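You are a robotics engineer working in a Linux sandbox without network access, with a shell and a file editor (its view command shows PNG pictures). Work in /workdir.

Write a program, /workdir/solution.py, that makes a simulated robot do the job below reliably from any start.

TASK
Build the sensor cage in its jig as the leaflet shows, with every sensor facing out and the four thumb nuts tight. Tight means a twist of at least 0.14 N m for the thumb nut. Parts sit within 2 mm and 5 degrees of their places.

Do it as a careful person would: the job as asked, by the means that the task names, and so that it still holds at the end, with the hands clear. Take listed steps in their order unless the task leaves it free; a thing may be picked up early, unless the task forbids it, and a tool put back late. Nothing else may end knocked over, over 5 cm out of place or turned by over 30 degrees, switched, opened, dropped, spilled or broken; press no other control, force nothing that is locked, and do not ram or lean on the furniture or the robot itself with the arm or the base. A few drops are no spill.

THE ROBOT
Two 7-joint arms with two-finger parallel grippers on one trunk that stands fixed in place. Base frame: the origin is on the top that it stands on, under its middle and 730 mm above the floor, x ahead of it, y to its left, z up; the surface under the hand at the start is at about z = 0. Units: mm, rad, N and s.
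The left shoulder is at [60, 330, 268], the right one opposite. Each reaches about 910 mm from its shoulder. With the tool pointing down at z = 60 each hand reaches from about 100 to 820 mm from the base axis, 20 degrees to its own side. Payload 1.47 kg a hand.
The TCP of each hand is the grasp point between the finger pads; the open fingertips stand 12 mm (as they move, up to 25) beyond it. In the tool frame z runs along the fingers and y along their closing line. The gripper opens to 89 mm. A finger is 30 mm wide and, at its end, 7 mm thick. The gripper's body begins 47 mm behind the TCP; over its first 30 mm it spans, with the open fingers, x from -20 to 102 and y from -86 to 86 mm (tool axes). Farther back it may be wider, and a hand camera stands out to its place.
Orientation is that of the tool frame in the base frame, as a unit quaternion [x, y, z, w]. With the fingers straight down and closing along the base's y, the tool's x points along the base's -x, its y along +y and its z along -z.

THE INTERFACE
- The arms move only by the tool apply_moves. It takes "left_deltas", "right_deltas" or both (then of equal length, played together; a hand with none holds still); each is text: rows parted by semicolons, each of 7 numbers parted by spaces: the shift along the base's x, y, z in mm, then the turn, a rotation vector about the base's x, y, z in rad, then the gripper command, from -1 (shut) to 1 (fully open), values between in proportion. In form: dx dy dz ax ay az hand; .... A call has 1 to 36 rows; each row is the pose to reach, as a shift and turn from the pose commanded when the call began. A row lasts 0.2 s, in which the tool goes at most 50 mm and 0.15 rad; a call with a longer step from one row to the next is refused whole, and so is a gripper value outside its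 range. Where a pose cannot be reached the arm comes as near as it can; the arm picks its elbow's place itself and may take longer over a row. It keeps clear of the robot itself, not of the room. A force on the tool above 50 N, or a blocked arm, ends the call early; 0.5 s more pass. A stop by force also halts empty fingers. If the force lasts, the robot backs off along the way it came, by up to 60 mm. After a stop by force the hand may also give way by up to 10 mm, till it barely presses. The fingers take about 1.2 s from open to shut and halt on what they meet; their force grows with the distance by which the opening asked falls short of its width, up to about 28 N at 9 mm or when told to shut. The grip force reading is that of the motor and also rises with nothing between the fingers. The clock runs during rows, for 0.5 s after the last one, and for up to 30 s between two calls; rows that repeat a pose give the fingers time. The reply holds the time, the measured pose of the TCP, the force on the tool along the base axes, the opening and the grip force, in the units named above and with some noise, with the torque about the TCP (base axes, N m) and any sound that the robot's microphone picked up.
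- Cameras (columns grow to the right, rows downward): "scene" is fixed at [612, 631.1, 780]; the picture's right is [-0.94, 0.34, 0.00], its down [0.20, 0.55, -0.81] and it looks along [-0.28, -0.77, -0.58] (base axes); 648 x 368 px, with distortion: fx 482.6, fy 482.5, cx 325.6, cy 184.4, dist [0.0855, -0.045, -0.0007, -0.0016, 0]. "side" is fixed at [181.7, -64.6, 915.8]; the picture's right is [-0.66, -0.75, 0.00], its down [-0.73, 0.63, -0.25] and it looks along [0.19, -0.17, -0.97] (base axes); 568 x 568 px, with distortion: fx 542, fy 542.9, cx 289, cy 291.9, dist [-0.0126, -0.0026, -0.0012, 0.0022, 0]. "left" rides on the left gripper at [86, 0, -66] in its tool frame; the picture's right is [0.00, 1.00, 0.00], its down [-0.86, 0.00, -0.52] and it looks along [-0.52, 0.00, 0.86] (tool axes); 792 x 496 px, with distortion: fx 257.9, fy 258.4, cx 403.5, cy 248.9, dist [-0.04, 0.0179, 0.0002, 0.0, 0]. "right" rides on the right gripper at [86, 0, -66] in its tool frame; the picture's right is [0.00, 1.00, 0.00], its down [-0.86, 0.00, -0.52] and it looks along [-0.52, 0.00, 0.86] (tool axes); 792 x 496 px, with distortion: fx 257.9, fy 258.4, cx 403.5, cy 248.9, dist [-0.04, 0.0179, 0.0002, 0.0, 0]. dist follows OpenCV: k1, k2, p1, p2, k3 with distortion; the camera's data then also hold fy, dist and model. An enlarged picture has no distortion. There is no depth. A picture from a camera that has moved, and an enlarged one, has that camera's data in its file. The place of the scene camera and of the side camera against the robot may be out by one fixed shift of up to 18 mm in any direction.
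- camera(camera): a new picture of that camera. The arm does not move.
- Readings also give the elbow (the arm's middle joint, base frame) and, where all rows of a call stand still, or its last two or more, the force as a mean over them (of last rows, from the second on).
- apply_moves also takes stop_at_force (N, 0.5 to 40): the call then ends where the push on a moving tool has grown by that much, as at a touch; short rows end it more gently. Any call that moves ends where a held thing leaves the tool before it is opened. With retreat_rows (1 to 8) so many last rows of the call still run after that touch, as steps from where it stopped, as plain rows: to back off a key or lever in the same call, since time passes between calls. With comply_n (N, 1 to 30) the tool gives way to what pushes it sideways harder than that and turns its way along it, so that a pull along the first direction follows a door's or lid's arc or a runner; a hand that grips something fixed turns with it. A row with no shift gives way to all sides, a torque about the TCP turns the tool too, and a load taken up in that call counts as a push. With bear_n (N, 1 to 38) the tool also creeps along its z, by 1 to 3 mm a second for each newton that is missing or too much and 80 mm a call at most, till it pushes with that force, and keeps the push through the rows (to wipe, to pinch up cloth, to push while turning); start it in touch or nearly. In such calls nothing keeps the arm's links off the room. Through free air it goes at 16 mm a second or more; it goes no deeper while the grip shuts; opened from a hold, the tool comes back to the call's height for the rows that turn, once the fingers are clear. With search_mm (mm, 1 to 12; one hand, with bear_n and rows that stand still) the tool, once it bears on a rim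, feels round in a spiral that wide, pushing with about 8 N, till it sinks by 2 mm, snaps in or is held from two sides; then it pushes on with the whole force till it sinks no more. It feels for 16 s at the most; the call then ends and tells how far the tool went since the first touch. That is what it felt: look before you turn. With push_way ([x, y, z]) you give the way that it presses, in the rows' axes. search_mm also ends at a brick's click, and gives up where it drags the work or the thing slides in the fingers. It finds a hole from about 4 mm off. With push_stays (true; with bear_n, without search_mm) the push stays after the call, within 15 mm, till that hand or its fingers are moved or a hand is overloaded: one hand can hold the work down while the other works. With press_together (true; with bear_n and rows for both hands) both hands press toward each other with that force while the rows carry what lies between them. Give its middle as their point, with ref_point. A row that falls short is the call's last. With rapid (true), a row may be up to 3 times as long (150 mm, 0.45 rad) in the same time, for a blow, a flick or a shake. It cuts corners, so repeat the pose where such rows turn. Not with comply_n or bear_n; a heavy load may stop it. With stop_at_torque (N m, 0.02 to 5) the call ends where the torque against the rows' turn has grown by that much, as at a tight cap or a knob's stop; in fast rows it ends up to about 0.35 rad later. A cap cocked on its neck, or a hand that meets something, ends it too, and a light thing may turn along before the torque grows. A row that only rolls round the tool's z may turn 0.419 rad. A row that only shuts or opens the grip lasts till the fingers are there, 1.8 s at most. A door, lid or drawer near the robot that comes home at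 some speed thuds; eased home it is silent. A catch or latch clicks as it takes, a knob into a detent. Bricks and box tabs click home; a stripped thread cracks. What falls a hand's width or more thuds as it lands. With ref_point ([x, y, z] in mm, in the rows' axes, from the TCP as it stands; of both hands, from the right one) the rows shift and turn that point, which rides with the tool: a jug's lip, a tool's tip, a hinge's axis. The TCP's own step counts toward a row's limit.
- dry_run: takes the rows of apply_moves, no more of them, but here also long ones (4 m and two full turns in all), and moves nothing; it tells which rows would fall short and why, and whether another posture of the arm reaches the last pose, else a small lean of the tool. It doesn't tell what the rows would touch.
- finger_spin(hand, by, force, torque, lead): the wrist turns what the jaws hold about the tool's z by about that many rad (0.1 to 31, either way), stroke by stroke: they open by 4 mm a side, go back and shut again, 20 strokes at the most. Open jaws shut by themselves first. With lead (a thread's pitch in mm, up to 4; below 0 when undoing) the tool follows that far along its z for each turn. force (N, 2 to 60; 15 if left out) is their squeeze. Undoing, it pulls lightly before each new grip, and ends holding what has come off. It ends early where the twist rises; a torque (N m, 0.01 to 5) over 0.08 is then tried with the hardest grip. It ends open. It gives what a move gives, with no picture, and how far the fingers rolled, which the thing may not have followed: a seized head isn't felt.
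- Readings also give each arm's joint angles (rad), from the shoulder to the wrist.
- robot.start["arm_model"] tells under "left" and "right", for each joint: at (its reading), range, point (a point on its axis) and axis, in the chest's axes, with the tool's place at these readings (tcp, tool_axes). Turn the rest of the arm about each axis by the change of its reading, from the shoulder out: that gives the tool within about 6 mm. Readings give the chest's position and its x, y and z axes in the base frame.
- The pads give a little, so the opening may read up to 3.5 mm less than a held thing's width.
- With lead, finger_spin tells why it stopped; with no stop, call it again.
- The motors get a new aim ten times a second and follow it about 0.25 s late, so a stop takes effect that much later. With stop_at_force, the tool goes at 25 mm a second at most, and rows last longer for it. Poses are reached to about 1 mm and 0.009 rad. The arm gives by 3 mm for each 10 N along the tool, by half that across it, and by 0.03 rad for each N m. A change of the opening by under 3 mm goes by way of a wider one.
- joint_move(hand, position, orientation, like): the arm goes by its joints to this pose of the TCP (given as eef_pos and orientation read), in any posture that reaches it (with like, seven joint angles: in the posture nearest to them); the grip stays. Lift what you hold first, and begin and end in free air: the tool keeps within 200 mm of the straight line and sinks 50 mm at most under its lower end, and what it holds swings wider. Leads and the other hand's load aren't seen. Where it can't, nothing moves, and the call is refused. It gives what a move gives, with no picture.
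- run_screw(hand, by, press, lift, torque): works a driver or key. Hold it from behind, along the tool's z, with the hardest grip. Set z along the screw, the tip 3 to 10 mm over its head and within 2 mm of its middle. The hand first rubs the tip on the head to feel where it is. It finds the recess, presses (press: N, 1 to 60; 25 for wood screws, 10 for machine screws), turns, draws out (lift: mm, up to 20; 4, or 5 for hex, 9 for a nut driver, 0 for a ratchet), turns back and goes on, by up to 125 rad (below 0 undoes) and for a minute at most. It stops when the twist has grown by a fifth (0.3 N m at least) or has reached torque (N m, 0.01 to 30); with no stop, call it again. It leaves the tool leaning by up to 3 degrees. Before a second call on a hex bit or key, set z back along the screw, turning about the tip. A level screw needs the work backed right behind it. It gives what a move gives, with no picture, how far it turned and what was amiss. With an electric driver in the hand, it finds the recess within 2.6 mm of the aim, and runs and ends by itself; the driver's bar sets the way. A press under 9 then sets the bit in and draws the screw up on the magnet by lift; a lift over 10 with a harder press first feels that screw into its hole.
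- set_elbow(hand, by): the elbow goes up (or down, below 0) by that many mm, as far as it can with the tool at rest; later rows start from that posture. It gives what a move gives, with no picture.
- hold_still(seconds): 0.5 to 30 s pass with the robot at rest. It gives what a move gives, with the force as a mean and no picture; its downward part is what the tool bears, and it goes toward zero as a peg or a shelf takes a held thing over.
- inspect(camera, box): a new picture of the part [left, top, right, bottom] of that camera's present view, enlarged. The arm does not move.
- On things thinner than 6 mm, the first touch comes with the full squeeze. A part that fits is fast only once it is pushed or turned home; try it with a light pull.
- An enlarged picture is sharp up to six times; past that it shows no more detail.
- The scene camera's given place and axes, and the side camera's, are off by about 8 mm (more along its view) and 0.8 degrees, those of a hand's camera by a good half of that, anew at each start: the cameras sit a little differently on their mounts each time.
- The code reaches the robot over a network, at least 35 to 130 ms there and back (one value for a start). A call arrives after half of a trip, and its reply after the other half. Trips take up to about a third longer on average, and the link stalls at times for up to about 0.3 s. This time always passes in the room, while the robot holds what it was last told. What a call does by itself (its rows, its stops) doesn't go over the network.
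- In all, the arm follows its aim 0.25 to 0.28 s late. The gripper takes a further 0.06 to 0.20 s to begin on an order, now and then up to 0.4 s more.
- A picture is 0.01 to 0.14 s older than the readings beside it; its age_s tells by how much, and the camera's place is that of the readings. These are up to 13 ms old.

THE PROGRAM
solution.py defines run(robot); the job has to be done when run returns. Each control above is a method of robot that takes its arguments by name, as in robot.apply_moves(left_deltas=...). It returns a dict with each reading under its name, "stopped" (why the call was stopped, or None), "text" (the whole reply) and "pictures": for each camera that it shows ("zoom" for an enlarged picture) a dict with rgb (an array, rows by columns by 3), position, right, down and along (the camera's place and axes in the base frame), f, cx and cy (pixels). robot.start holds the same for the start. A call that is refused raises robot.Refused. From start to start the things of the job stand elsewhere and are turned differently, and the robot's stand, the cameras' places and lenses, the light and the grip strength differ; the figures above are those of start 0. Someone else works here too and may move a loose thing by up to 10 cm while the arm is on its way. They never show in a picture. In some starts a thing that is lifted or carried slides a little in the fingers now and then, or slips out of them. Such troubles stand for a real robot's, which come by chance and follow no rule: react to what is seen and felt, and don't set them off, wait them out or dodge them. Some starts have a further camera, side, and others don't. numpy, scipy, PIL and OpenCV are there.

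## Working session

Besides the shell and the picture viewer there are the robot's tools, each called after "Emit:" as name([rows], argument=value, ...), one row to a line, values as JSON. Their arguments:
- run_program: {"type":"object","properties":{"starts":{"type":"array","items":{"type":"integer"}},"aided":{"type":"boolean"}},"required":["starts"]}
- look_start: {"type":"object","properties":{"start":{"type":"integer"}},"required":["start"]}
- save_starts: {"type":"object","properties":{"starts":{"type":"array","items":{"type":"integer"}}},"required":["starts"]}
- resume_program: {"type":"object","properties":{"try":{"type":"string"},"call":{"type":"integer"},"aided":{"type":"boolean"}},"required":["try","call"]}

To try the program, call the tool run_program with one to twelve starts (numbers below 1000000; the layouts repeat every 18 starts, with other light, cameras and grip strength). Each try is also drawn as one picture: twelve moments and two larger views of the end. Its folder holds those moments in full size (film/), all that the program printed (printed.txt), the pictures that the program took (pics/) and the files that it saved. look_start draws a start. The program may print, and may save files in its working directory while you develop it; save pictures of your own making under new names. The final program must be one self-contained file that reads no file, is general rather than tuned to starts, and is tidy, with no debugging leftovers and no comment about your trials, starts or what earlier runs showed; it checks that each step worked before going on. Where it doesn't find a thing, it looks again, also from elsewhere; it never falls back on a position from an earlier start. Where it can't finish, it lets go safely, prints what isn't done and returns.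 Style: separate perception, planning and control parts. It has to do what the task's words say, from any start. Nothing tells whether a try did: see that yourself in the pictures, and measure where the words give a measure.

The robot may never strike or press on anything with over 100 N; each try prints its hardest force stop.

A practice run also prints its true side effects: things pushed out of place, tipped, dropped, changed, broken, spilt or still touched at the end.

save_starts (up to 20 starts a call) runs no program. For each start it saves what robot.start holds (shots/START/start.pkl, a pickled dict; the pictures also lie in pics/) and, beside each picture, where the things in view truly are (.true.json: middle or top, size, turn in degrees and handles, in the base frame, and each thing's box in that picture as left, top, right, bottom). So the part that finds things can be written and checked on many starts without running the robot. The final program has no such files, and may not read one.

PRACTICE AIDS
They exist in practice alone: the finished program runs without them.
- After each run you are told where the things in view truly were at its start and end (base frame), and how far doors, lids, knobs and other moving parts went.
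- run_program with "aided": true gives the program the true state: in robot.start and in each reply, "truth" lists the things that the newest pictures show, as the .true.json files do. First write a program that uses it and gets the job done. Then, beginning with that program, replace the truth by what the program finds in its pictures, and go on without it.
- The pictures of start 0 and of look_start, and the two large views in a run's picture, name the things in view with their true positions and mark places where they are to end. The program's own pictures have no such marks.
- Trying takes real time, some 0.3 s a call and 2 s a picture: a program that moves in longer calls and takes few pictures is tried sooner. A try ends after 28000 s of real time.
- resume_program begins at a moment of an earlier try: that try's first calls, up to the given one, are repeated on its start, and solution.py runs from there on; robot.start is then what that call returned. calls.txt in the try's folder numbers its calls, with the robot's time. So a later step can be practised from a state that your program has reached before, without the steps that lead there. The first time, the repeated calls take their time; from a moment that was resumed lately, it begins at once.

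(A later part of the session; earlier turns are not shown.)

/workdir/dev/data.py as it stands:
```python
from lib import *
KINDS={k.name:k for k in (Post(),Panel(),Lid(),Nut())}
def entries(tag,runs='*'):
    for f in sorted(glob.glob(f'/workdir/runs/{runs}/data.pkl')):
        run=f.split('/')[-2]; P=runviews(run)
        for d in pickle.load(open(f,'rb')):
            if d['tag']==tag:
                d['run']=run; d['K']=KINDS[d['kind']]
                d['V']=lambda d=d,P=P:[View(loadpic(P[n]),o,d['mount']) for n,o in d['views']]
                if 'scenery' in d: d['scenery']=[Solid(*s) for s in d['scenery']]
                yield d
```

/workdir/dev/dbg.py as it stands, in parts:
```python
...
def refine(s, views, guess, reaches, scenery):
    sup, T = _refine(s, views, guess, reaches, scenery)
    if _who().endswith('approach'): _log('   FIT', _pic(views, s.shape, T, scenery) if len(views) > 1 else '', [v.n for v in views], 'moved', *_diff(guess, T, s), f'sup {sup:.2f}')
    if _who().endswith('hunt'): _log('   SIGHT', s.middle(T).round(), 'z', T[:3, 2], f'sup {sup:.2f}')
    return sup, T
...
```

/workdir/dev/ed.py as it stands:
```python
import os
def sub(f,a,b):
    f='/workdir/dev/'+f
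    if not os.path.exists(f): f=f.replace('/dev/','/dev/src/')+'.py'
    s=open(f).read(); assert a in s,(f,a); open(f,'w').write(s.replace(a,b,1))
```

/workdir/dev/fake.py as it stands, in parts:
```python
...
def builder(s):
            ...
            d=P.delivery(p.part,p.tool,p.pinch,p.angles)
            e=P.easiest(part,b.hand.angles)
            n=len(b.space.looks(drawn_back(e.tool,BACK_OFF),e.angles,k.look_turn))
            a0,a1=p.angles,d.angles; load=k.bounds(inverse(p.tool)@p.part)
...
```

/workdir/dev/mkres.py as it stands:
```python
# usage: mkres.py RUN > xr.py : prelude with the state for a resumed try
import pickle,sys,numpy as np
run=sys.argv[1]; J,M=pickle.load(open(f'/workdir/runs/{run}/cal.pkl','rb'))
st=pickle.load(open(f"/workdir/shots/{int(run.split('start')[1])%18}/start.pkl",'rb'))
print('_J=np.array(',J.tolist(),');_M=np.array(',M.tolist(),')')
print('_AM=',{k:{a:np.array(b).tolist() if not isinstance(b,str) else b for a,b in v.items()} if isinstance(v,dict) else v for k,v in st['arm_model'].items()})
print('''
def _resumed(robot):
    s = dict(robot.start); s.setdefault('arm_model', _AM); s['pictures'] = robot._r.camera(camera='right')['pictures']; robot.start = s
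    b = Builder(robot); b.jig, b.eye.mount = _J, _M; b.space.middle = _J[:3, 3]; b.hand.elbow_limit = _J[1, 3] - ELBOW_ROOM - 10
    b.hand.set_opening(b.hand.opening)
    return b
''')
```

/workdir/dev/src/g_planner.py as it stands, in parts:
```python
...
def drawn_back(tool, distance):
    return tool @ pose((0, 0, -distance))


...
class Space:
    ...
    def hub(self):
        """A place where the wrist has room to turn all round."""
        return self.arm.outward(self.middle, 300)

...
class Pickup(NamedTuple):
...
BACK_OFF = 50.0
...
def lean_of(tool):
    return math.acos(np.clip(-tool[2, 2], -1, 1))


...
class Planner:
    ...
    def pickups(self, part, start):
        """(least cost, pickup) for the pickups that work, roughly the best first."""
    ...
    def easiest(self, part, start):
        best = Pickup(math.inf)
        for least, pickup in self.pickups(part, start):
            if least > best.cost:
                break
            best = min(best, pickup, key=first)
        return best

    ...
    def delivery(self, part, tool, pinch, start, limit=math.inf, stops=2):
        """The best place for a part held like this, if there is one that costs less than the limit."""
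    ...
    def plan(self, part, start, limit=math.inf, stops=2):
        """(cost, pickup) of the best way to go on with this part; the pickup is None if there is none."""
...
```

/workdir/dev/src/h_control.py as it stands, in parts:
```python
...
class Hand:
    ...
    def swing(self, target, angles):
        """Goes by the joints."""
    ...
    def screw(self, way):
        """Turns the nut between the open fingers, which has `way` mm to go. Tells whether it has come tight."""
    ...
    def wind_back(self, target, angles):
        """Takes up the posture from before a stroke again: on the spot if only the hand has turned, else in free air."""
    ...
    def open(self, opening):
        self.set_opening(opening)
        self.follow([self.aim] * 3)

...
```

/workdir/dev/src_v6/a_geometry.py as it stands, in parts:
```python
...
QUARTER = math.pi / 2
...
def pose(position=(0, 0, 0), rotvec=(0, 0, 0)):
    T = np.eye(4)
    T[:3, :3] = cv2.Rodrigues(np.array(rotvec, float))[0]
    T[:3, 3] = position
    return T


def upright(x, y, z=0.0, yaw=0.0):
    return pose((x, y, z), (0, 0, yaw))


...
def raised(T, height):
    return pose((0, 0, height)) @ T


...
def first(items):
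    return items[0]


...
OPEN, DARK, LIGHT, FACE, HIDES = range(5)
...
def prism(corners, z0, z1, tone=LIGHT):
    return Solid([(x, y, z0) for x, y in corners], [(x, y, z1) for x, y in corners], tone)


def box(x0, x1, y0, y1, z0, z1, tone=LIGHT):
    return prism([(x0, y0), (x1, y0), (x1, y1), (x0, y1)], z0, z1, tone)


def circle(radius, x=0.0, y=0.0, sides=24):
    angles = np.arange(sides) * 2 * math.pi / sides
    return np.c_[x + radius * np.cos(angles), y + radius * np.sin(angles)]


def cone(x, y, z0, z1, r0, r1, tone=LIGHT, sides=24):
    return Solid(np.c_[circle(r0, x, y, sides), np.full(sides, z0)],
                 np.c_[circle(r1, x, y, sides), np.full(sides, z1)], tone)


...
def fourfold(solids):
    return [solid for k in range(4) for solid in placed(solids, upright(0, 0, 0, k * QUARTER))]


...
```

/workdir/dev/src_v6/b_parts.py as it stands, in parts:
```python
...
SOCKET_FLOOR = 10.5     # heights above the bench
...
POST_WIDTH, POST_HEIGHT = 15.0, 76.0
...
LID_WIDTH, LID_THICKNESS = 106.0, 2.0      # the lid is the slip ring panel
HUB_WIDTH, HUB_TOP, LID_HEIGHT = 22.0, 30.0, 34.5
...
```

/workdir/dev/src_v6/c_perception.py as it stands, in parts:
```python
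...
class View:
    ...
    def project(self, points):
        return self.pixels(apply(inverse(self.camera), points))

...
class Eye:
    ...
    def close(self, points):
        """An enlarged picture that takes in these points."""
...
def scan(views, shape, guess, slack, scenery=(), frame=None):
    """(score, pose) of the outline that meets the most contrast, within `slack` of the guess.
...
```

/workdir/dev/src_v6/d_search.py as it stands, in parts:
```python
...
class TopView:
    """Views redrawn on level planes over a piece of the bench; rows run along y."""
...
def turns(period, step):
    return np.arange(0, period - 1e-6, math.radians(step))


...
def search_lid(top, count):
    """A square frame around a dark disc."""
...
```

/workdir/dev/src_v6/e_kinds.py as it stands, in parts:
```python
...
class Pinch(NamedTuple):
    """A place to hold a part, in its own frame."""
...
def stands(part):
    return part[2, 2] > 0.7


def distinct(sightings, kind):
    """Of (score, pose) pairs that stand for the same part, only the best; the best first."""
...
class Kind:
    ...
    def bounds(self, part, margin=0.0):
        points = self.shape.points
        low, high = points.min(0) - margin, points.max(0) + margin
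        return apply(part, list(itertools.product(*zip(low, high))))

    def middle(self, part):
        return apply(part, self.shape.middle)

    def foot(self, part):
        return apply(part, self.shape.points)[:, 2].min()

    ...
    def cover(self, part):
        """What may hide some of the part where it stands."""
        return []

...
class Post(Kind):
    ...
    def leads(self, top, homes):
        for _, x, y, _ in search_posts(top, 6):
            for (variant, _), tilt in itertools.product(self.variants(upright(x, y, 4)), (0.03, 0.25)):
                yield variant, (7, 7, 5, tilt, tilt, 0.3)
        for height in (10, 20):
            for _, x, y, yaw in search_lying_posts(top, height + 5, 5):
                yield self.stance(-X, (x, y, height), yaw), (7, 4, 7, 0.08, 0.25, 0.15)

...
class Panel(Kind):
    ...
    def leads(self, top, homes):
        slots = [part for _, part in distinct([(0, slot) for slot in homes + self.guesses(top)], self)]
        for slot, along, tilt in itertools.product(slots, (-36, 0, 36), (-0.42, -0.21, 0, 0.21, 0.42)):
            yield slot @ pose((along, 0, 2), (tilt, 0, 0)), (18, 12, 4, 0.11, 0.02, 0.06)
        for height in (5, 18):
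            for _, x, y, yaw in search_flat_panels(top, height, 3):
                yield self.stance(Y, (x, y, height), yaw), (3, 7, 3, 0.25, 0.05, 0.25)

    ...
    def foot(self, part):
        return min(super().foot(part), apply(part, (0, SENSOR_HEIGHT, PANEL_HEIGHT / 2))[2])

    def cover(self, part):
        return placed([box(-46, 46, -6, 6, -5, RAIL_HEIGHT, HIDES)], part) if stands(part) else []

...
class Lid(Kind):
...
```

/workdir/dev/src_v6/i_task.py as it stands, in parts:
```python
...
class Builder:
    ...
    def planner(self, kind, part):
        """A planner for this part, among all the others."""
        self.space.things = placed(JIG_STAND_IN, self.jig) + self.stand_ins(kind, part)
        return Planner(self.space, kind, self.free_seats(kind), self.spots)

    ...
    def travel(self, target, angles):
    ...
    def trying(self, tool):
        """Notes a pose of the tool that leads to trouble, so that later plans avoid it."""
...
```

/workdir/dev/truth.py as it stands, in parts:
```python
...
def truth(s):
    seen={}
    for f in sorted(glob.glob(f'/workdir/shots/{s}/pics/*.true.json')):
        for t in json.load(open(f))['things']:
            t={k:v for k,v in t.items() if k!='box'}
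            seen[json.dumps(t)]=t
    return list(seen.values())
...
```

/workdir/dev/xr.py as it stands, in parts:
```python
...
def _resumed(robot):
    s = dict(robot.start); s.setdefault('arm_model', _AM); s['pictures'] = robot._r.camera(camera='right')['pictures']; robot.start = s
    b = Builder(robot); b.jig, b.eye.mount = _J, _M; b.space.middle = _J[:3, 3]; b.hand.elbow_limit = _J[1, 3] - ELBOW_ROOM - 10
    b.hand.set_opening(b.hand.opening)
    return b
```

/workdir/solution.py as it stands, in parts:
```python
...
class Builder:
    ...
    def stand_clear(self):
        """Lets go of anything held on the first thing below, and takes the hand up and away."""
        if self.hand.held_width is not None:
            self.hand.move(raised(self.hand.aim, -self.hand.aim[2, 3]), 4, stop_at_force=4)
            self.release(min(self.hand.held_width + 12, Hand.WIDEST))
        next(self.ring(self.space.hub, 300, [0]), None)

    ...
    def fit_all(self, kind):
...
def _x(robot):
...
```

```bash
cd /workdir/dev; cat > /tmp/e12.py <<'E'
from ed import sub
sub('e_kinds', '''    pinches = [Pinch(19 * Z, upright(0, 0, 0, yaw)[:3, 0], HUB_WIDTH, 38, 11) for yaw in turns(math.pi, 22.5)]
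''', '''    pinches = ([Pinch(19 * Z, upright(0, 0, 0, yaw)[:3, 0], HUB_WIDTH, 38, 11) for yaw in turns(math.pi, 22.5)]
               + [Pinch(np.array((x, y, 1)), Z, LID_THICKNESS, 16, 8, firm=False) for x, y in circle(46, sides=4)])
''')
sub('e_kinds', '''        return [(upright(x, y, 6, yaw), (5, 5, 8, 0.2, 0.2, 0.04)) for _, x, y, yaw in search_lid(top, 3)]

    def seats(self, jig):
        return [raised(jig, SOCKET_FLOOR + POST_HEIGHT)]
''', '''        """Right way up, or upside down on its hub and one of its edges."""
        for _, x, y, yaw in search_lid(top, 3):
            yield upright(x, y, 6, yaw), (5, 5, 8, 0.2, 0.2, 0.04)
            for k, shift in itertools.product(range(4), (-4, 10)):
                fallen = upright(x, y, 0, yaw + k * QUARTER) @ pose((0, shift, 0), (math.pi - 0.6, 0, 0))
                yield raised(fallen, -self.foot(fallen)), (8, 9, 5, 0.06, 0.06, 0.12)

    def seats(self, jig):
        return [raised(jig, SOCKET_FLOOR + POST_HEIGHT)]

    def topple(self, rest):
        return 0.6
''')
sub('g_planner', '''    def easiest(self, part, start):
        best = Pickup(math.inf)
        for least, pickup in self.pickups(part, start):
            if least > best.cost:
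                break
            best = min(best, pickup, key=first)
        return best
''', '''    def by_ease(self, part, start):
        """The pickups that work, the easiest first."""
        waiting = []
        for least, pickup in self.pickups(part, start):
            while waiting and waiting[0].cost < least:
                yield waiting.pop(0)
            waiting = sorted([*waiting, pickup], key=first)
        yield from waiting

    def looks(self, part, start):
        """(pose, joint angles) of the tool for two views, from either side of an easy way to the part."""
        best = []
        for pickup in itertools.islice(self.by_ease(part, start), 6):
            best = max(best, self.space.looks(drawn_back(pickup.tool, BACK_OFF), pickup.angles, self.kind.look_turn), key=len)
            if len(best) == 2:
                break
        return best
''')
sub('i_task', '''        pickup, views = self.planner(kind, guess).easiest(guess, self.hand.angles), []
        if pickup.tool is not None:
            for look, angles in self.space.looks(drawn_back(pickup.tool, BACK_OFF), pickup.angles, kind.look_turn):
                with contextlib.suppress(Trouble), self.trying(look):
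                    self.travel(look, angles)
                    views.append(self.eye.close(kind.bounds(guess, max(kind.slack) + 4)))
''', '''        views = []
        for look, angles in self.planner(kind, guess).looks(guess, self.hand.angles):
            with contextlib.suppress(Trouble), self.trying(look):
                self.travel(look, angles)
                views.append(self.eye.close(kind.bounds(guess, max(kind.slack) + 4)))
''')
sub('i_task', 'self.hand.screw(max(way, 0.0))', 'self.hand.screw(max(way, 0.0), pickup.angles)')
sub('h_control', 'def screw(self, way):', 'def screw(self, way, posture):')
sub('h_control', 'self.wind_back(raised(start, -min(gone, way)), angles)', 'self.wind_back(raised(start, -min(gone, way)), angles, posture)')
sub('h_control', '''    def wind_back(self, target, angles):
        """Takes up the posture from before a stroke again: on the spot if only the hand has turned, else in free air."""
''', '''    def wind_back(self, target, angles, posture):
        """Goes back to the angles from before a stroke: on the spot, or by way of a posture above if they are far off."""
''')
sub('h_control', 'self.swing(raised(target, BACK_OFF), angles)', 'self.swing(raised(target, BACK_OFF), posture)')
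E
PYTHONPATH=. python /tmp/e12.py && sed -i 's/            e=P.easiest(part,b.hand.angles)//; s/n=len(b.space.looks(drawn_back(e.tool,BACK_OFF),e.angles,k.look_turn))/n=len(P.looks(part,b.hand.angles))/' fake.py; grep -n "^def circle" -A4 src/a_geometry.py; grep -n "^def free_spots" -A22 src/d_search.py; cat lib.py | head -20
cat > t35.py <<'E'
from data import *
E=list(entries('hunt','027_start191')); K=KINDS['slip ring panel']
for d in E[:7]:
    V=d['V'](); jig=d['jig']; t=time.time()
    top=TopView(V, jig[:2,3]-(380,340), jig[:2,3]+(250,380), 2.0)
    scans=[scan(V,K.shape,g,s,[]) for g,s in K.leads(top,[])]
    out=[]
    for sc,p in distinct(scans,K)[:12]:
        sup,p=K.refine(V,p,(2,1.2),K.cover(p)); out.append((round(sup,2),round(sc,2),K.middle(p).round(),p[:3,2].round(2)))
    out.sort(key=first,reverse=True)
    print(d['place'].round(),f'{time.time()-t:.0f}s',*out[:3],sep='\n   ')
E
OMP_NUM_THREADS=1 python t35.py
```

```text
147:def circle(radius, x=0.0, y=0.0, sides=24):
148-    angles = np.arange(sides) * 2 * math.pi / sides
149-    return np.c_[x + radius * np.cos(angles), y + radius * np.sin(angles)]
150-
151-
116:def free_spots(top, jig, shoulder):
117-    """(cost, point) of a few places on the bare bench that are roomy and easy to work at."""
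118-    layers = list(top.layers(0, hue))
119-    round_jig = np.abs(np.hypot(top.x - jig[0, 3], top.y - jig[1, 3]) - 160) < 50
120-    colour = np.median(np.vstack([hues[round_jig & (weight > 0.2)] for hues, weight in layers]), 0)
121-    bare = [(np.linalg.norm(hues - colour, axis=2) < 0.45 * np.linalg.norm(colour)) & (weight > 0.05)
122-            for hues, weight in layers]
123-    room = ndimage.distance_transform_edt(np.sum(bare, 0) > 1) * top.cell
124-    reach, out = (np.hypot(top.x - x, top.y - y) for x, y in (shoulder[:2], jig[:2, 3]))
125-    score = np.minimum(room, 60) - np.clip(250 - reach, 0, None) / 2 - np.abs(out - 150) / 6
126-    return [((60 - value) / 20, (x, y, 0)) for value, x, y, _ in top.peaks(lambda yaw: score, [0], 3, 60)]
127-
128-
129-def search_jig(top):
130-    """Four dark square frames on a light ground."""
131-    image = top.mean(SOCKET_FLOOR + 2.5, lambda rgb: brightness(rgb) - cv2.blur(brightness(rgb), (31, 31)))
132-
133-    def score_at(yaw):
134-        frame = top.average(image, [rectangle(11, 11), rectangle(7.5, 7.5)], yaw)
135-        inside = top.average(image, [rectangle(6, 6)], yaw)
136-        around = top.average(image, [rectangle(17, 17), rectangle(13, 13)], yaw)
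137-        socket = np.minimum(inside + 0.1, around) - frame
138-        corners = apply(upright(0, 0, 0, yaw), np.c_[rectangle(BOLT_AT, BOLT_AT), np.zeros(4)])
import glob, json, sys, time, pickle
_src=''.join(open(f).read() for f in sorted(glob.glob('/workdir/dev/src/[a-z]_*.py')))
exec(compile(_src,'src','exec'))
sys.path.insert(0,'/workdir/dev')
from truth import truth
from vis import loadpic, sheet
np.set_printoptions(precision=2,suppress=True,linewidth=170)
JIGS={s:(336,-150) for s in range(18)}
JIGS.update({0:(336,-250),8:(336,-350),10:(336,-350),11:(286,-300),12:(286,-300),13:(236,-350),17:(336,-250)})
def overlay(view,shape,T,reach=1,scenery=(),scale=1,gain=1):
    im=cv2.resize(np.clip(view.rgb[:,:,::-1]*float(gain),0,255).astype(np.uint8),None,fx=scale,fy=scale,interpolation=cv2.INTER_CUBIC)
    m=EdgeMatch(view,shape,T,view.camera,reach,scenery)
    uv=view.project(apply(T,m.points)); e=np.abs(m.misfit(T,view.camera))
    for a,w,k in zip(uv,m.weights,e):
        cv2.circle(im,tuple(np.round((a+.5)*scale-.5).astype(int)),1,(0,255,0) if w>.1 and k<.3 else (0,0,255),-1)
    return im
def runviews(run):
    """log number -> picture path"""
    R=f'/workdir/runs/{run}/'
    ns=[int(l.split()[0]) for l in open(R+'log.txt') if len(l.split())>1 and l.split()[1] in('inspect','camera')]
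[ 287. -296.  170.]
   37s
   (0.56, 0.36, array([ 202., -460.,   16.]), array([-0.31,  0.39, -0.87]))
   (0.36, 0.25, array([-25.,  18.,  13.]), array([ 0.4 , -0.27, -0.88]))
   (0.32, 0.33, array([-39.,  31.,   9.]), array([ 0.34, -0.39, -0.85]))
[  98. -449.   18.]
   37s
   (0.71, 0.4, array([ 203., -459.,   17.]), array([-0.31,  0.39, -0.87]))
   (0.37, 0.28, array([ 280., -289.,   16.]), array([-0.01, -0.64, -0.77]))
   (0.32, 0.24, array([ 279., -309.,   19.]), array([ 0.03, -0.66, -0.75]))
[  98. -449.   18.]
   31s
   (0.75, 0.42, array([ 203., -459.,   16.]), array([-0.31,  0.39, -0.87]))
   (0.38, 0.17, array([ 278., -302.,   28.]), array([ 0.09, -0.02,  1.  ]))
   (0.33, 0.29, array([ 279., -291.,   15.]), array([-0.02, -0.62, -0.79]))
[ 286. -300.    0.]
   25s
   (0.56, 0.33, array([ 201., -460.,   15.]), array([-0.32,  0.38, -0.87]))
   (0.25, 0.08, array([ 527., -142.,   16.]), array([ 0.06, -0.48, -0.87]))
   (0.23, 0.33, array([-23.,  16.,  16.]), array([ 0.38, -0.25, -0.89]))
[ 456. -301.    0.]
   25s
   (0.53, 0.26, array([ 203., -459.,   17.]), array([-0.32,  0.39, -0.86]))
   (0.3, 0.19, array([-26.,  26.,  19.]), array([ 0.46, -0.17, -0.87]))
   (0.28, 0.19, array([-53.,  37.,   8.]), array([ 0.42, -0.28, -0.87]))
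[ 339. -139.    0.]
   27s
   (0.36, 0.3, array([ 200., -458.,   15.]), array([-0.3 ,  0.44, -0.85]))
   (0.28, 0.11, array([ 223., -461.,   21.]), array([ 0.47,  0.39, -0.8 ]))
   (0.27, 0.12, array([ 208., -466.,   19.]), array([ 0.05, -0.05,  1.  ]))
[ 148. -200.    0.]
   31s
   (0.5, 0.34, array([ 201., -463.,   13.]), array([-0.32,  0.41, -0.86]))
   (0.18, 0.05, array([ 216., -463.,   14.]), array([ 0.35,  0.4 , -0.85]))
   (0.16, 0.06, array([ 225., -475.,   18.]), array([ 0.38, -0.5 , -0.78]))
```

```bash
cd /workdir/dev; sed -i 's/math.pi - 0.6, 0, 0/math.pi - 0.52, 0, 0/' src/e_kinds.py; cat > t36.py <<'E'
from fake import *
rng=np.random.default_rng(1)
def case(s,x,y,yaw):
    b=builder(s); post,panel,lid,nut=b.kinds
    for k in (post,panel): b.loose[k]=[]; b.fitted[k]=dict(enumerate(k.seats(b.jig)))
    b.loose[lid]=[]
    j=b.jig[:3,3]; b.spots=[(0,tuple(j+d)) for d in ((150,0,0),(60,140,0),(-60,150,0))]
    g=upright(x,y,0,yaw)@pose(rotvec=(math.pi-.52,0,0)); g=raised(g,-lid.foot(g))
    t=time.time(); P=b.planner(lid,g); n=len(P.looks(g,b.hand.angles)); c,p=P.plan(g,b.hand.angles)
    o=f'{s} {x:.0f},{y:.0f} high side {-g[:2,2]*-1/0.5} looks {n} cost {c:.1f}'
    if p:
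        d=P.delivery(p.part,p.tool,p.pinch,p.angles)
        o+=f' pick {p.cost:.1f} w{p.pinch.width} lean {lean_of(p.tool):.2f} {p.angles} -> {d.part[:2,3]} {d.angles}'
    print(o,f'{time.time()-t:.0f}s',flush=True)
case(11,203,-459,math.atan2(-0.31,-0.39))
for s,x,y in ((1,220,-250),(1,200,-80),(0,200,-150),(8,220,-460),(1,470,-120)):
    for yaw in turns(2*math.pi,90): case(s,x,y,yaw+0.4)
E
OMP_NUM_THREADS=1 timeout 550 python t36.py
```

```text
11 203,-459 high side [-0.62  0.78] looks 0 cost inf 1s
1 220,-250 high side [ 0.39 -0.92] looks 2 cost 30.5 pick 15.6 w2.0 lean 1.32 [ 0.83  0.63 -0.9   1.94  0.24  2.15  1.71] -> [276.  -0.] [ 0.24  0.48  0.41  1.71  0.54  1.64 -0.79] 4s
1 220,-250 high side [0.92 0.39] looks 2 cost 28.6 pick 14.1 w2.0 lean 1.08 [ 0.16  0.24 -0.03  2.09  0.07  1.88  1.45] -> [276.  -0.] [ 0.38  0.74  0.56  1.38  0.19  1.92 -0.91] 3s
1 220,-250 high side [-0.39  0.92] looks 2 cost 22.0 pick 7.1 w2.0 lean 1.08 [ 1.4   0.1  -0.12  2.29 -0.3   1.79 -1.98] -> [276.  -0.] [0.44 0.68 0.32 1.34 0.22 2.03 2.07] 4s
1 220,-250 high side [-0.92 -0.39] looks 2 cost 32.9 pick 17.8 w2.0 lean 1.13 [ 2.9  -0.65 -0.65  2.92 -0.72  1.95  1.11] -> [276.  -0.] [ 0.21  0.46  0.42  1.75  0.52  1.66 -0.83] 2s
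1 200,-80 high side [ 0.39 -0.92] looks 2 cost 45.7 pick 31.1 w2.0 lean 1.05 [-0.01 -0.73 -0.07  3.05  0.86  1.49  2.31] -> [276.  -0.] [ 0.54  0.56  0.18  1.61  0.5   1.75 -0.94] 2s
1 200,-80 high side [0.92 0.39] looks 2 cost 21.3 pick 7.1 w2.0 lean 1.08 [ 0.45  0.73  0.54  1.46 -0.06  2.09 -1.06] -> [276.  -0.] [ 0.38  0.95  0.79  1.08 -0.06  2.14  2.27] 4s
1 200,-80 high side [-0.39  0.92] looks 2 cost 24.2 pick 10.0 w2.0 lean 1.08 [ 2.8   0.91 -1.32  2.01  0.01  1.57  0.69] -> [276.  -0.] [ 0.4   0.93  0.74  1.08 -0.03  2.14 -0.89] 5s
1 200,-80 high side [-0.92 -0.39] looks 2 cost 25.2 pick 10.1 w2.0 lean 1.08 [ 2.8  -0.43 -0.53  2.8  -0.89  1.7  -2.17] -> [276.  -0.] [0.44 0.68 0.32 1.34 0.22 2.03 2.07] 3s
0 200,-150 high side [ 0.39 -0.92] looks 0 cost inf 1s
0 200,-150 high side [0.92 0.39] looks 2 cost 19.6 pick 5.6 w2.0 lean 1.05 [ 0.37  0.44  0.27  1.83  0.13  1.92 -1.32] -> [ 276. -100.] [ 0.57  0.57  0.29  1.51 -0.06  2.06  1.69] 3s
0 200,-150 high side [-0.39  0.92] looks 2 cost 21.4 pick 7.2 w2.0 lean 1.05 [ 1.59  0.25 -0.05  2.08 -0.37  1.8   1.25] -> [ 276. -100.] [ 0.49  0.59  0.41  1.51 -0.1   2.06 -1.4 ] 3s
0 200,-150 high side [-0.92 -0.39] looks 2 cost 23.4 pick 8.7 w2.0 lean 1.13 [ 2.19 -0.3   0.08  2.77 -0.57  1.67  0.88] -> [ 276. -100.] [ 0.39  0.51  0.3   1.57  0.01  2.04 -1.39] 2s
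8 220,-460 high side [ 0.39 -0.92] looks 2 cost 29.9 pick 15.3 w2.0 lean 1.32 [ 0.53  0.9  -1.09  1.83 -0.03  1.98  1.22] -> [ 486. -350.] [ 0.72  0.27 -0.25  1.98 -0.61  1.63 -2.22] 3s
8 220,-460 high side [0.92 0.39] looks 2 cost 26.8 pick 12.4 w2.0 lean 1.13 [ 0.04  0.44 -0.42  1.89 -0.04  1.96 -2.08] -> [ 276. -200.] [ 0.63  0.32 -0.16  1.83 -0.04  1.96  1.47] 2s
8 220,-460 high side [-0.39  0.92] looks 0 cost inf 0s
8 220,-460 high side [-0.92 -0.39] looks 2 cost 23.1 pick 8.5 w2.0 lean 1.05 [-1.1  -0.6  -0.97  2.8   0.31  1.43 -0.77] -> [ 276. -200.] [ 0.8   0.33 -0.14  1.85 -0.08  1.93  1.44] 2s
1 470,-120 high side [ 0.39 -0.92] looks 2 cost 33.7 pick 18.0 w2.0 lean 1.22 [-0.55 -0.1   0.34  2.66  1.61  1.16 -1.34] -> [ 486. -150.] [ 0.87  0.18  0.05  2.11 -1.04  1.27  0.67] 3s
1 470,-120 high side [0.92 0.39] looks 0 cost inf 1s
1 470,-120 high side [-0.39  0.92] looks 2 cost 22.4 pick 8.0 w2.0 lean 1.05 [ 0.61  0.64  0.59  1.63 -0.99  1.89  1.01] -> [276.  -0.] [ 0.28  0.56  0.38  1.57  0.37  1.83 -0.93] 3s
1 470,-120 high side [-0.92 -0.39] looks 0 cost inf 1s
```

```bash
cd /workdir/dev; cat > /tmp/e13.py <<'E'
from ed import sub
sub('e_kinds', '''class Lid(Kind):
''', '''class Lid(Kind):
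    """It is held by its hub. Upside down, it is shifted by the hub's flange and turned over by its rim."""

''')
sub('e_kinds', '''    stand_in = [box(-53, 53, -53, 53, 0, LID_THICKNESS, HIDES), cone(0, 0, 2, LID_HEIGHT, 11, 11, HIDES, 8)]
''', '''    stand_in = [*fourfold([box(41, 53, -53, 53, 0, LID_THICKNESS, HIDES), box(20, 21, 20, 21, 0, LID_THICKNESS, HIDES)]),
                cone(0, 0, 2, LID_HEIGHT, 11, 11, HIDES, 8)]
''')
sub('e_kinds', '''circle(46, sides=4)])
''', '''circle(46, sides=4)]
               + [Pinch(3 * Z, X, FLANGE_WIDTH, 54, 7, cost=4, firm=False)])
    stances = (Z, np.array((0, math.sin(LID_TILT), -math.cos(LID_TILT))))
''')
sub('e_kinds', '''                fallen = upright(x, y, 0, yaw + k * QUARTER) @ pose((0, shift, 0), (math.pi - 0.52, 0, 0))
''', '''                fallen = upright(x, y, 0, yaw + k * QUARTER) @ pose((0, shift, 0), (math.pi - LID_TILT, 0, 0))
''')
sub('e_kinds', '''    def topple(self, rest):
        return 0.6
''', '''    def topple(self, rest):
        return 0.6 if stands(rest) else 0.0
''')
sub('b_parts', '''HUB_WIDTH, HUB_TOP, LID_HEIGHT = 22.0, 30.0, 34.5
''', '''FLANGE_WIDTH, HUB_WIDTH, HUB_TOP, LID_HEIGHT = 44.0, 22.0, 30.0, 34.5
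LID_TILT = 0.52         # when it lies upside down, on its hub and one edge
''')
sub('b_parts', 'cone(0, 0, t, 4.5, 22, 22, DARK, 36)', 'cone(0, 0, t, 4.5, FLANGE_WIDTH / 2, FLANGE_WIDTH / 2, DARK, 36)')
E
PYTHONPATH=. python /tmp/e13.py; grep -n "^def aligning" -A8 src/a_geometry.py; python - <<'E'
s=open('t36.py').read()
s=s.replace("-> {d.part[:2,3]} {d.angles}","-> {d.part[:2,3]} z {d.part[:3,2]} {d.angles}")
open('t36.py','w').write(s)
E
OMP_NUM_THREADS=1 timeout 550 python t36.py | cut -c1-220
```

```text
65:def aligning(a, b):
66-    """The least turn that takes the direction a to the direction b, as a rotation vector."""
67-    axis = np.cross(a, b)
68-    return unit(axis) * math.atan2(np.linalg.norm(axis), np.dot(a, b))
69-
70-
71-def yaw_of(T):
72-    return math.atan2(T[1, 0], T[0, 0])
73-
11 203,-459 high side [-0.62  0.78] looks 2 cost 39.9 pick 10.3 w44.0 lean 0.30 [-0.7  -0.64 -0.07  2.74 -0.    1.34  0.14] -> [ 436.   -308.57] z [ 0.    0.5  -0.87] [ 0.32 -0.29 -0.38  2.41  0.22  1.03  1.4 ] 45s
1 220,-250 high side [ 0.39 -0.92] looks 2 cost 30.5 pick 15.6 w2.0 lean 1.32 [ 0.83  0.63 -0.9   1.94  0.24  2.15  1.71] -> [276.  -0.] z [0. 0. 1.] [ 0.24  0.48  0.41  1.71  0.54  1.64 -0.79] 38s
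1 220,-250 high side [0.92 0.39] looks 2 cost 28.6 pick 14.1 w2.0 lean 1.08 [ 0.16  0.24 -0.03  2.09  0.07  1.88  1.45] -> [276.  -0.] z [0. 0. 1.] [ 0.38  0.74  0.56  1.38  0.19  1.92 -0.91] 38s
1 220,-250 high side [-0.39  0.92] looks 2 cost 22.0 pick 7.1 w2.0 lean 1.08 [ 1.4   0.1  -0.12  2.29 -0.3   1.79 -1.98] -> [276.  -0.] z [0. 0. 1.] [0.44 0.68 0.32 1.34 0.22 2.03 2.07] 26s
1 220,-250 high side [-0.92 -0.39] looks 2 cost 32.9 pick 17.8 w2.0 lean 1.13 [ 2.9  -0.65 -0.65  2.92 -0.72  1.95  1.11] -> [276.  -0.] z [0. 0. 1.] [ 0.21  0.46  0.42  1.75  0.52  1.66 -0.83] 44s
1 200,-80 high side [ 0.39 -0.92] looks 2 cost 39.2 pick 9.6 w44.0 lean 0.00 [ 0.2  -0.82  0.8   2.71  0.62  1.15 -1.44] -> [267.43   0.  ] z [ 0.5  -0.   -0.87] [ 0.62 -0.25  0.37  2.37  0.1   1.01 -2.22] 43s
1 200,-80 high side [0.92 0.39] looks 2 cost 21.3 pick 7.1 w2.0 lean 1.08 [ 0.45  0.73  0.54  1.46 -0.06  2.09 -1.06] -> [276.  -0.] z [0. 0. 1.] [ 0.38  0.95  0.79  1.08 -0.06  2.14  2.27] 41s
1 200,-80 high side [-0.39  0.92] looks 2 cost 24.2 pick 10.0 w2.0 lean 1.08 [ 2.8   0.91 -1.32  2.01  0.01  1.57  0.69] -> [276.  -0.] z [0. 0. 1.] [ 0.4   0.93  0.74  1.08 -0.03  2.14 -0.89] 41s
1 200,-80 high side [-0.92 -0.39] looks 2 cost 25.2 pick 10.1 w2.0 lean 1.08 [ 2.8  -0.43 -0.53  2.8  -0.89  1.7  -2.17] -> [276.  -0.] z [0. 0. 1.] [0.44 0.68 0.32 1.34 0.22 2.03 2.07] 38s
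0 200,-150 high side [ 0.39 -0.92] looks 2 cost 38.2 pick 10.7 w44.0 lean 0.00 [ 0.33 -0.99  0.55  2.88  0.49  1.22  1.64] -> [ 269.94 -106.06] z [ 0.35  0.35 -0.87] [ 0.38 -0.58  0.39  2.61  0.24  1.09 -0.18] 47s
0 200,-150 high side [0.92 0.39] looks 2 cost 19.6 pick 5.6 w2.0 lean 1.05 [ 0.37  0.44  0.27  1.83  0.13  1.92 -1.32] -> [ 276. -100.] z [0. 0. 1.] [ 0.57  0.57  0.29  1.51 -0.06  2.06  1.69] 40s
0 200,-150 high side [-0.39  0.92] looks 2 cost 21.4 pick 7.2 w2.0 lean 1.05 [ 1.59  0.25 -0.05  2.08 -0.37  1.8   1.25] -> [ 276. -100.] z [0. 0. 1.] [ 0.49  0.59  0.41  1.51 -0.1   2.06 -1.4 ] 49s
0 200,-150 high side [-0.92 -0.39] looks 2 cost 23.4 pick 8.7 w2.0 lean 1.13 [ 2.19 -0.3   0.08  2.77 -0.57  1.67  0.88] -> [ 276. -100.] z [0. 0. 1.] [ 0.39  0.51  0.3   1.57  0.01  2.04 -1.39] 40s
```

```bash
cd /workdir/dev; grep -n "^def prism" -A3 src/a_geometry.py; cat > /tmp/e14.py <<'E'
from ed import sub
sub('e_kinds', '''    stand_in = [*fourfold([box(41, 53, -53, 53, 0, LID_THICKNESS, HIDES), box(20, 21, 20, 21, 0, LID_THICKNESS, HIDES)]),
                cone(0, 0, 2, LID_HEIGHT, 11, 11, HIDES, 8)]
''', '''    stand_in = [*fourfold([box(41, 53, -53, 53, 0, LID_THICKNESS, HIDES),
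                           prism([(11, 12), (12, 11), (41, 40), (40, 41)], 0, LID_THICKNESS, HIDES)]),
                cone(0, 0, 2, LID_HEIGHT, 11, 11, HIDES, 8)]
''')
E
PYTHONPATH=. python /tmp/e14.py; python mkres.py 027_start191 > xr.py; python - <<'E'
from truth import truth
N=[tuple(t['centre'][:2]) for t in truth(11) if t['name']=='thumb nut']
open('x11.py','w').write(f'''def _x(robot):
    b = _resumed(robot); post, panel, lid, nut = b.kinds
    for k in (post, panel): b.fitted[k] = dict(enumerate(k.seats(b.jig)))
    b.loose[nut] = [upright(*p) for p in {N}]
    b.doubt = np.array((286., -296, 170)); b.PATIENCE = 10
    b.fit_all(lid); b.stand_clear()
_run = _x
''')
E
cat x11.py; ./build.sh dbg.py xr.py x11.py && python -c "
import importlib.util as u; s=u.spec_from_file_location('s','/workdir/solution.py'); m=u.module_from_spec(s); s.loader.exec_module(m); print('OK')"
```

```text
139:def prism(corners, z0, z1, tone=LIGHT):
140-    return Solid([(x, y, z0) for x, y in corners], [(x, y, z1) for x, y in corners], tone)
141-
142-
def _x(robot):
    b = _resumed(robot); post, panel, lid, nut = b.kinds
    for k in (post, panel): b.fitted[k] = dict(enumerate(k.seats(b.jig)))
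    b.loose[nut] = [upright(*p) for p in [(349.0, -144.0), (388.0, -57.0), (398.0, -263.0), (364.0, -416.0)]]
    b.doubt = np.array((286., -296, 170)); b.PATIENCE = 10
    b.fit_all(lid); b.stand_clear()
_run = _x
OK
```

Emit:
resume_program(try="runs/027_start191", call=299)

```text
start 191: the program ran to its end; ended at 926 s after 127 calls; force stops 0; side effects: none; picture: runs/033_start191/film.png
truly, at the start (base frame, mm): corner post middle [204.0, -104.0, 46.0], turned -67.0 degrees; sensor panel middle [282.0, -508.0, 41.0], turned -86.0 degrees; corner post middle [223.0, -149.0, 46.0], turned -67.0 degrees; sensor panel middle [318.0, -506.0, 41.0], turned -86.0 degrees; corner post middle [252.0, -84.0, 46.0], turned -67.0 degrees; sensor panel middle [354.0, -504.0, 41.0], turned -86.0 degrees; corner post middle [270.0, -129.0, 46.0], turned -67.0 degrees; sensor panel middle [390.0, -501.0, 41.0], turned -86.0 degrees; slip ring panel middle [99.0, -449.0, 17.0], turned 178.0 degrees; thumb nut middle [349.0, -144.0, 6.0], turned 98.0 degrees; thumb nut middle [388.0, -57.0, 6.0], turned -18.0 degrees; thumb nut middle [398.0, -263.0, 6.0], turned -64.0 degrees; thumb nut middle [364.0, -416.0, 6.0], turned 121.0 degrees; motor driver module middle [357.0, 38.0, 21.0], turned 0.0 degrees; insulating tape middle [586.0, -20.0, 10.0], turned 165.0 degrees; gyro module middle [357.0, 92.0, 15.0], turned -90.0 degrees
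truly, at the end (base frame, mm): corner post middle [330.0, -344.0, 48.0], turned -90.0 degrees; sensor panel middle [286.0, -346.0, 50.0], turned 0.0 degrees; corner post middle [330.0, -256.0, 48.0], turned -90.0 degrees; sensor panel middle [287.0, -254.0, 50.0], turned 180.0 degrees; corner post middle [242.0, -256.0, 48.0], turned -90.0 degrees; sensor panel middle [240.0, -300.0, 50.0], turned -90.0 degrees; corner post middle [242.0, -343.0, 48.0], turned -93.0 degrees; sensor panel middle [332.0, -300.0, 50.0], turned 90.0 degrees; slip ring panel middle [239.0, -374.0, 63.0], turned -118.0 degrees; thumb nut middle [349.0, -144.0, 6.0], turned 98.0 degrees; thumb nut middle [388.0, -57.0, 6.0], turned -18.0 degrees; thumb nut middle [398.0, -263.0, 6.0], turned -64.0 degrees; thumb nut middle [364.0, -416.0, 6.0], turned 121.0 degrees; panel rack middle [337.0, -505.0, 10.0], turned -86.0 degrees; cage base middle [286.0, -300.0, 52.0], turned -90.0 degrees; tape measure middle [466.0, -585.0, 33.0], turned -170.0 degrees
Trouble with a slip ring panel: it is not where it was expected.
Trouble with a slip ring panel: it is not where it was expected.
Traceback (most recent call last):
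  File "solution.py", line 2191, in run
    try: _run(_Spy(robot))
         ~~~~^^^^^^^^^^^^^
  File "solution.py", line 2209, in _x
    b.fit_all(lid); b.stand_clear()
    ~~~~~~~~~^^^^^
  File "solution.py", line 2035, in fit_all
    raise Trouble(f'a {kind.name} could not be fitted')
<run_path>.Trouble: a slip ring panel could not be fitted

real 474 s; cpu 284 troubles 5 blocked 0
```

```bash
cd /workdir/dev; W=230 ./lg 033_start191 0 300 | sed -E 's/ T \[[^]]*\]//' | grep -v "SIGHT\|look_round" | cut -c1-200 | head -70
```

```text
1 569s apply hunt>hunt [286.8 -297. 240.6] F [0.04 0.01 0.13] w 3.7 0.1 el -347 
2 570s apply hunt>hunt [286.8 -297. 240.6] F [-0.07 0.02 0.] w 3.7 0.0 el -347 
 HUNTED slip ring panel [286. -296. 170.] [] 54s
15 614s apply hunt>hunt [307.2 -292.9 239.4] F [0.01 -0.25 0.2] w 3.7 0.0 el -361 
16 616s apply hunt>hunt [307.2 -292.9 239.4] F [-0.11 0.06 -0.06] w 3.7 0.0 el -361 
 HUNTED slip ring panel [285.77 -300.46 0.] [(array([-76., 32., 11.]), array([0.5, -0.1, -0.9]))] 61s
=== STEP slip ring panel fitted []
29 658s joint examine>travel [357.4 -291.2 279.8] F [0.6 0.5 0.6] w 3.7 0.1 el -356 [0.18 -0.62 -0.04 2.44 -0.02 1.32 -2.43] 
30 660s joint examine>travel [357.3 -291.2 280.2] F [0.1 0.4 -0.2] w 3.7 0.0 el -346 [0.13 -0.62 -0. 2.44 -0. 1.32 -1.4] 
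-- joint_move REFUSED examine>travel it found no way there; nothing moved [-110.22 36.67 174.98] [2.33 0.14 -0.12 2.05 -0.38 1.37 -1.39]
 TROUBLE examine>travel the arm found no way there
31 661s joint examine>travel [357.3 -291.1 280.] F [0.2 0.2 -0.4] w 3.7 0.0 el -346 [0.13 -0.62 -0. 2.44 -0. 1.32 -1.4] 
32 664s joint examine>travel [357.3 -291.2 279.7] F [-0.3 -0.4 0.1] w 3.7 0.1 el -344 [0.12 -0.62 0.01 2.44 0. 1.32 0.] 
-- joint_move REFUSED examine>travel it found no way there; nothing moved [-110.22 36.67 174.75] [2.38 0.14 -0.17 2.05 -0.37 1.37 0.01]
 TROUBLE examine>travel the arm found no way there
 TROUBLE examine it is not where it was expected
33 665s apply hunt>hunt [357.2 -291.2 279.8] F [0.03 -0.04 -0.16] w 3.7 0.1 el -344 
34 666s apply hunt>hunt [357.2 -291.2 279.8] F [-0.07 -0.04 -0.1] w 3.7 0.0 el -344 
 HUNTED slip ring panel [-76.36 32.06 11.23] [] 51s
47 711s apply hunt>hunt [235.3 14.9 240.5] F [0.15 -0.11 -0.02] w 3.7 0.2 el -353 
48 712s apply hunt>hunt [235.3 14.9 240.5] F [0.06 -0.12 -0.09] w 3.7 0.1 el -353 
 HUNTED slip ring panel [455.77 -300.73 0.] [(array([-53., 41., 7.]), array([0.4, -0.2, -0.9]))] 53s
=== STEP slip ring panel fitted []
61 756s joint examine>travel [356.9 -291.1 279.6] F [-0.2 0.3 0.4] w 3.7 0.0 el -351 [0.16 -0.62 -0.02 2.44 -0.01 1.32 -2.48] 
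62 762s joint examine>travel [357.2 -290.9 279.8] F [-0.1 -0.3 -0.2] w 3.7 0.1 el -348 [0.14 -0.62 -0.01 2.44 -0. 1.32 1.69] 
63 767s joint examine>travel [-106. 71.2 174.4] F [1.3 0.1 -0.1] w 3.7 0.2 el -194 [2.76 0.94 -0.88 1.34 -0. 1.97 1.71] 
65 769s joint examine>travel [-105.6 71.6 172.8] F [0.2 -1. -0.1] w 3.7 0.0 el -206 [2.81 1.01 -1. 1.34 0.08 1.97 2.68] 
 LOCATE 1 slip ring panel [64, 66] [-52.31 44.27 4.32] yaw 60.1 z [0.35 -0.15 -0.92] moved [0.96 3.14 -2.67] [2.22 3.88 2.83] sup 0.07
 TROUBLE examine it is not where it was expected
67 773s apply hunt>hunt [-105.3 70.8 239.6] F [0.1 0.9 0.3] w 3.7 0.0 el -206 
68 774s apply hunt>hunt [-105.3 70.9 239.4] F [-0.01 0.18 -0.1] w 3.7 0.1 el -206 
 HUNTED slip ring panel [-53.27 41.13 7.] [] 55s
83 824s apply hunt>hunt [235.8 15.9 240.] F [-0.12 0.12 -0.01] w 3.7 0.0 el -358 
84 826s apply hunt>hunt [235.8 15.9 240.] F [0.01 0.18 0.14] w 3.7 0.2 el -358 
 HUNTED slip ring panel [338.55 -138.86 0.] [] 62s
97 870s apply hunt>hunt [338.8 -139.3 239.7] F [0.16 -0.22 -0.01] w 3.7 0.1 el -365 
98 871s apply hunt>hunt [338.8 -139.3 239.7] F [-0.02 0.14 -0.14] w 3.7 0.2 el -365 
 HUNTED slip ring panel [148.39 -200.32 0.] [] 53s
111 912s apply hunt>hunt [200.9 -123.8 240.1] F [-0.11 -0.19 0.11] w 3.7 0.1 el -425 
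112 913s apply hunt>hunt [200.9 -123.8 240.1] F [-0.15 0.01 0.06] w 3.7 0.1 el -425 
 HUNTED slip ring panel [148.08 -400.16 0.] [] 50s
 TROUBLE a slip ring panel could not be fitted
Traceback (most recent call last):
 File "solution.py", line 2191, in run
 try: _run(_Spy(robot))
 ~~~~^^^^^^^^^^^^^
 File "solution.py", line 2209, in _x
 b.fit_all(lid); b.stand_clear()
 ~~~~~~~~~^^^^^
 File "solution.py", line 2035, in fit_all
 raise Trouble(f'a {kind.name} could not be fitted')
<run_path>.Trouble: a slip ring panel could not be fitted
```

```bash
cd /workdir/dev; cat > t37.py <<'E'
from data import *
E=list(entries('hunt','033_start191'))
ims=[]
for v in E[0]['V']():
    p=v.project(np.array([[239,-374,63.]]))[0]
    x,y=int(p[0]),int(p[1])
    im=cv2.copyMakeBorder(v.rgb[:,:,::-1].astype(np.uint8),200,200,200,200,0)
    x,y=np.clip(x,0,791),np.clip(y,0,495)
    ims.append(cv2.resize(im[y+80:y+320,x+80:x+320],None,fx=1.7,fy=1.7))
cv2.imwrite('v.png',np.vstack([np.hstack(ims[:3]),np.hstack(ims[3:6])]))
E
python t37.py; grep -l "slip ring panel slipped" ../runs/*/printed.txt; sed -n 1,115p src/d_search.py | grep -v "^$" | sed -n 1,100p
```

```text
mismatch 50 51
../runs/019_start141/printed.txt
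../runs/027_start191/printed.txt
# ======================================================================================
# Perception: searching the bench
# ======================================================================================
class TopView:
    """Views redrawn on level planes over a piece of the bench; rows run along y."""
    def __init__(self, views, low, high, cell):
        self.views, self.low, self.cell = views, np.array(low, float), cell
        self.x, self.y = np.meshgrid(np.arange(low[0], high[0], cell), np.arange(low[1], high[1], cell))
        self.masks = [view.open_to_view().astype(np.float32) for view in views]
    def layers(self, height, feature):
        """Per view: feature(picture redrawn at that height), and how much it counts there."""
        points = np.dstack([self.x, self.y, np.full(self.x.shape, height)])
        for view, mask in zip(self.views, self.masks):
            local = apply(inverse(view.camera), points)
            pixels = view.pixels(local)
            steepness = (view.camera[2, 3] - height) / np.linalg.norm(local, axis=2)
            weight = sample(mask, pixels, cv2.BORDER_CONSTANT) * (local[..., 2] > 20) * steepness ** 2
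            weight = cv2.erode(weight.astype(np.float32), np.ones((5, 5), np.uint8))
            yield feature(sample(view.rgb, pixels).astype(np.float32)), weight
    def mean(self, height, feature):
        total, count = 0.0, 0.05
        for values, weight in self.layers(height, feature):
            total, count = total + values * weight, count + weight
        return total / count
    def stencil(self, polygons, yaw, radius):
        """A kernel that averages over polygons (even-odd rule) turned by yaw."""
        half, fine = math.ceil(radius / self.cell), 4
        image = np.zeros(((2 * half + 1) * fine,) * 2, np.uint8)
        turn = upright(0, 0, 0, yaw)[:2, :2]
        cv2.fillPoly(image, [np.round(((np.asarray(p) @ turn.T / self.cell + half + 0.5) * fine - 0.5) * 16)
                             .astype(np.int32) for p in polygons], 1, shift=4)
        kernel = cv2.resize(image.astype(np.float32), (2 * half + 1,) * 2, interpolation=cv2.INTER_AREA)
        return kernel / kernel.sum()
    def average(self, image, polygons, yaw=0.0):
        radius = max(np.linalg.norm(polygon, axis=1).max() for polygon in polygons)
        return cv2.filter2D(image, -1, self.stencil(polygons, yaw, radius))
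    def value_at(self, image, point):
        return sample(image, (point[None, None, :2] - self.low) / self.cell, cv2.BORDER_CONSTANT).item()
    def shifted(self, image, offset):
        """The image as found `offset` mm away from each cell."""
        move = np.c_[np.eye(2), -np.asarray(offset[:2]) / self.cell]
        return cv2.warpAffine(image, move, image.shape[::-1])
    def along_edges(self, field, segments, yaw):
        """How well a field of edge directions follows line segments turned by yaw, -1 to 1."""
        segments = np.asarray(segments, float) @ upright(0, 0, 0, yaw)[:2, :2].T / self.cell
        half = math.ceil(np.abs(segments).max()) + 3
        kernel, total = np.zeros((2 * half + 1,) * 2, np.complex64), 0
        for start, end in segments:
            way = complex(*(end - start))
            count = math.ceil(abs(way) * 3)
            cells = np.round(np.linspace(start, end, count) + half).astype(int)
            np.add.at(kernel, (cells[:, 1], cells[:, 0]), -(way / abs(way)) ** 2)
            total += count
        parts = [cv2.filter2D(np.ascontiguousarray(part(field)), -1, np.ascontiguousarray(part(kernel)))
                 for part in (np.real, np.imag)]
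        return sum(parts) / total
    def peaks(self, score_at, yaws, count, apart):
        """The best (score, x, y, yaw) of score_at(yaw), at least `apart` mm from each other."""
        best, best_yaw = np.full(self.x.shape, -np.inf), np.zeros(self.x.shape)
        for yaw in yaws:
            score = score_at(yaw)
            best_yaw[score > best] = yaw
            best = np.maximum(best, score)
        found = []
        for _ in range(count):
            at = np.unravel_index(best.argmax(), best.shape)
            found.append((float(best[at]), self.x[at], self.y[at], best_yaw[at]))
            best[np.hypot(self.x - self.x[at], self.y - self.y[at]) < apart] = -np.inf
        return found
def rectangle(half_x, half_y):
    return np.array([(-half_x, -half_y), (half_x, -half_y), (half_x, half_y), (-half_x, half_y)])
def sides_of(polygon):
    return [(polygon[k - 1], polygon[k]) for k in range(len(polygon))]
def brightness(rgb):
    return np.log(rgb.mean(2) + 10)
def yellowness(rgb):
    r, g, b = rgb.transpose(2, 0, 1)
    return np.clip((np.minimum(r, 1.3 * g) - b - 2 * np.maximum(0, g - r)) / (np.maximum(r, g) + 15), 0, 0.5) * 2
def hue(rgb):
    logs = np.log(cv2.blur(rgb, (3, 3)) + 8)
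    return logs - logs.mean(2, keepdims=True)
def edge_field(rgb):
    """Edge directions as complex numbers of doubled angle, their strength levelled off."""
    image = cv2.GaussianBlur(np.log(rgb + 15), (0, 0), 0.6)
    slope = cv2.Sobel(image, -1, 1, 0, scale=1 / 8) + 1j * cv2.Sobel(image, -1, 0, 1, scale=1 / 8)
    field = (slope ** 2).mean(2)
    return (field / (np.abs(field) + 0.03 ** 2)).astype(np.complex64)
def turns(period, step):
    return np.arange(0, period - 1e-6, math.radians(step))
```

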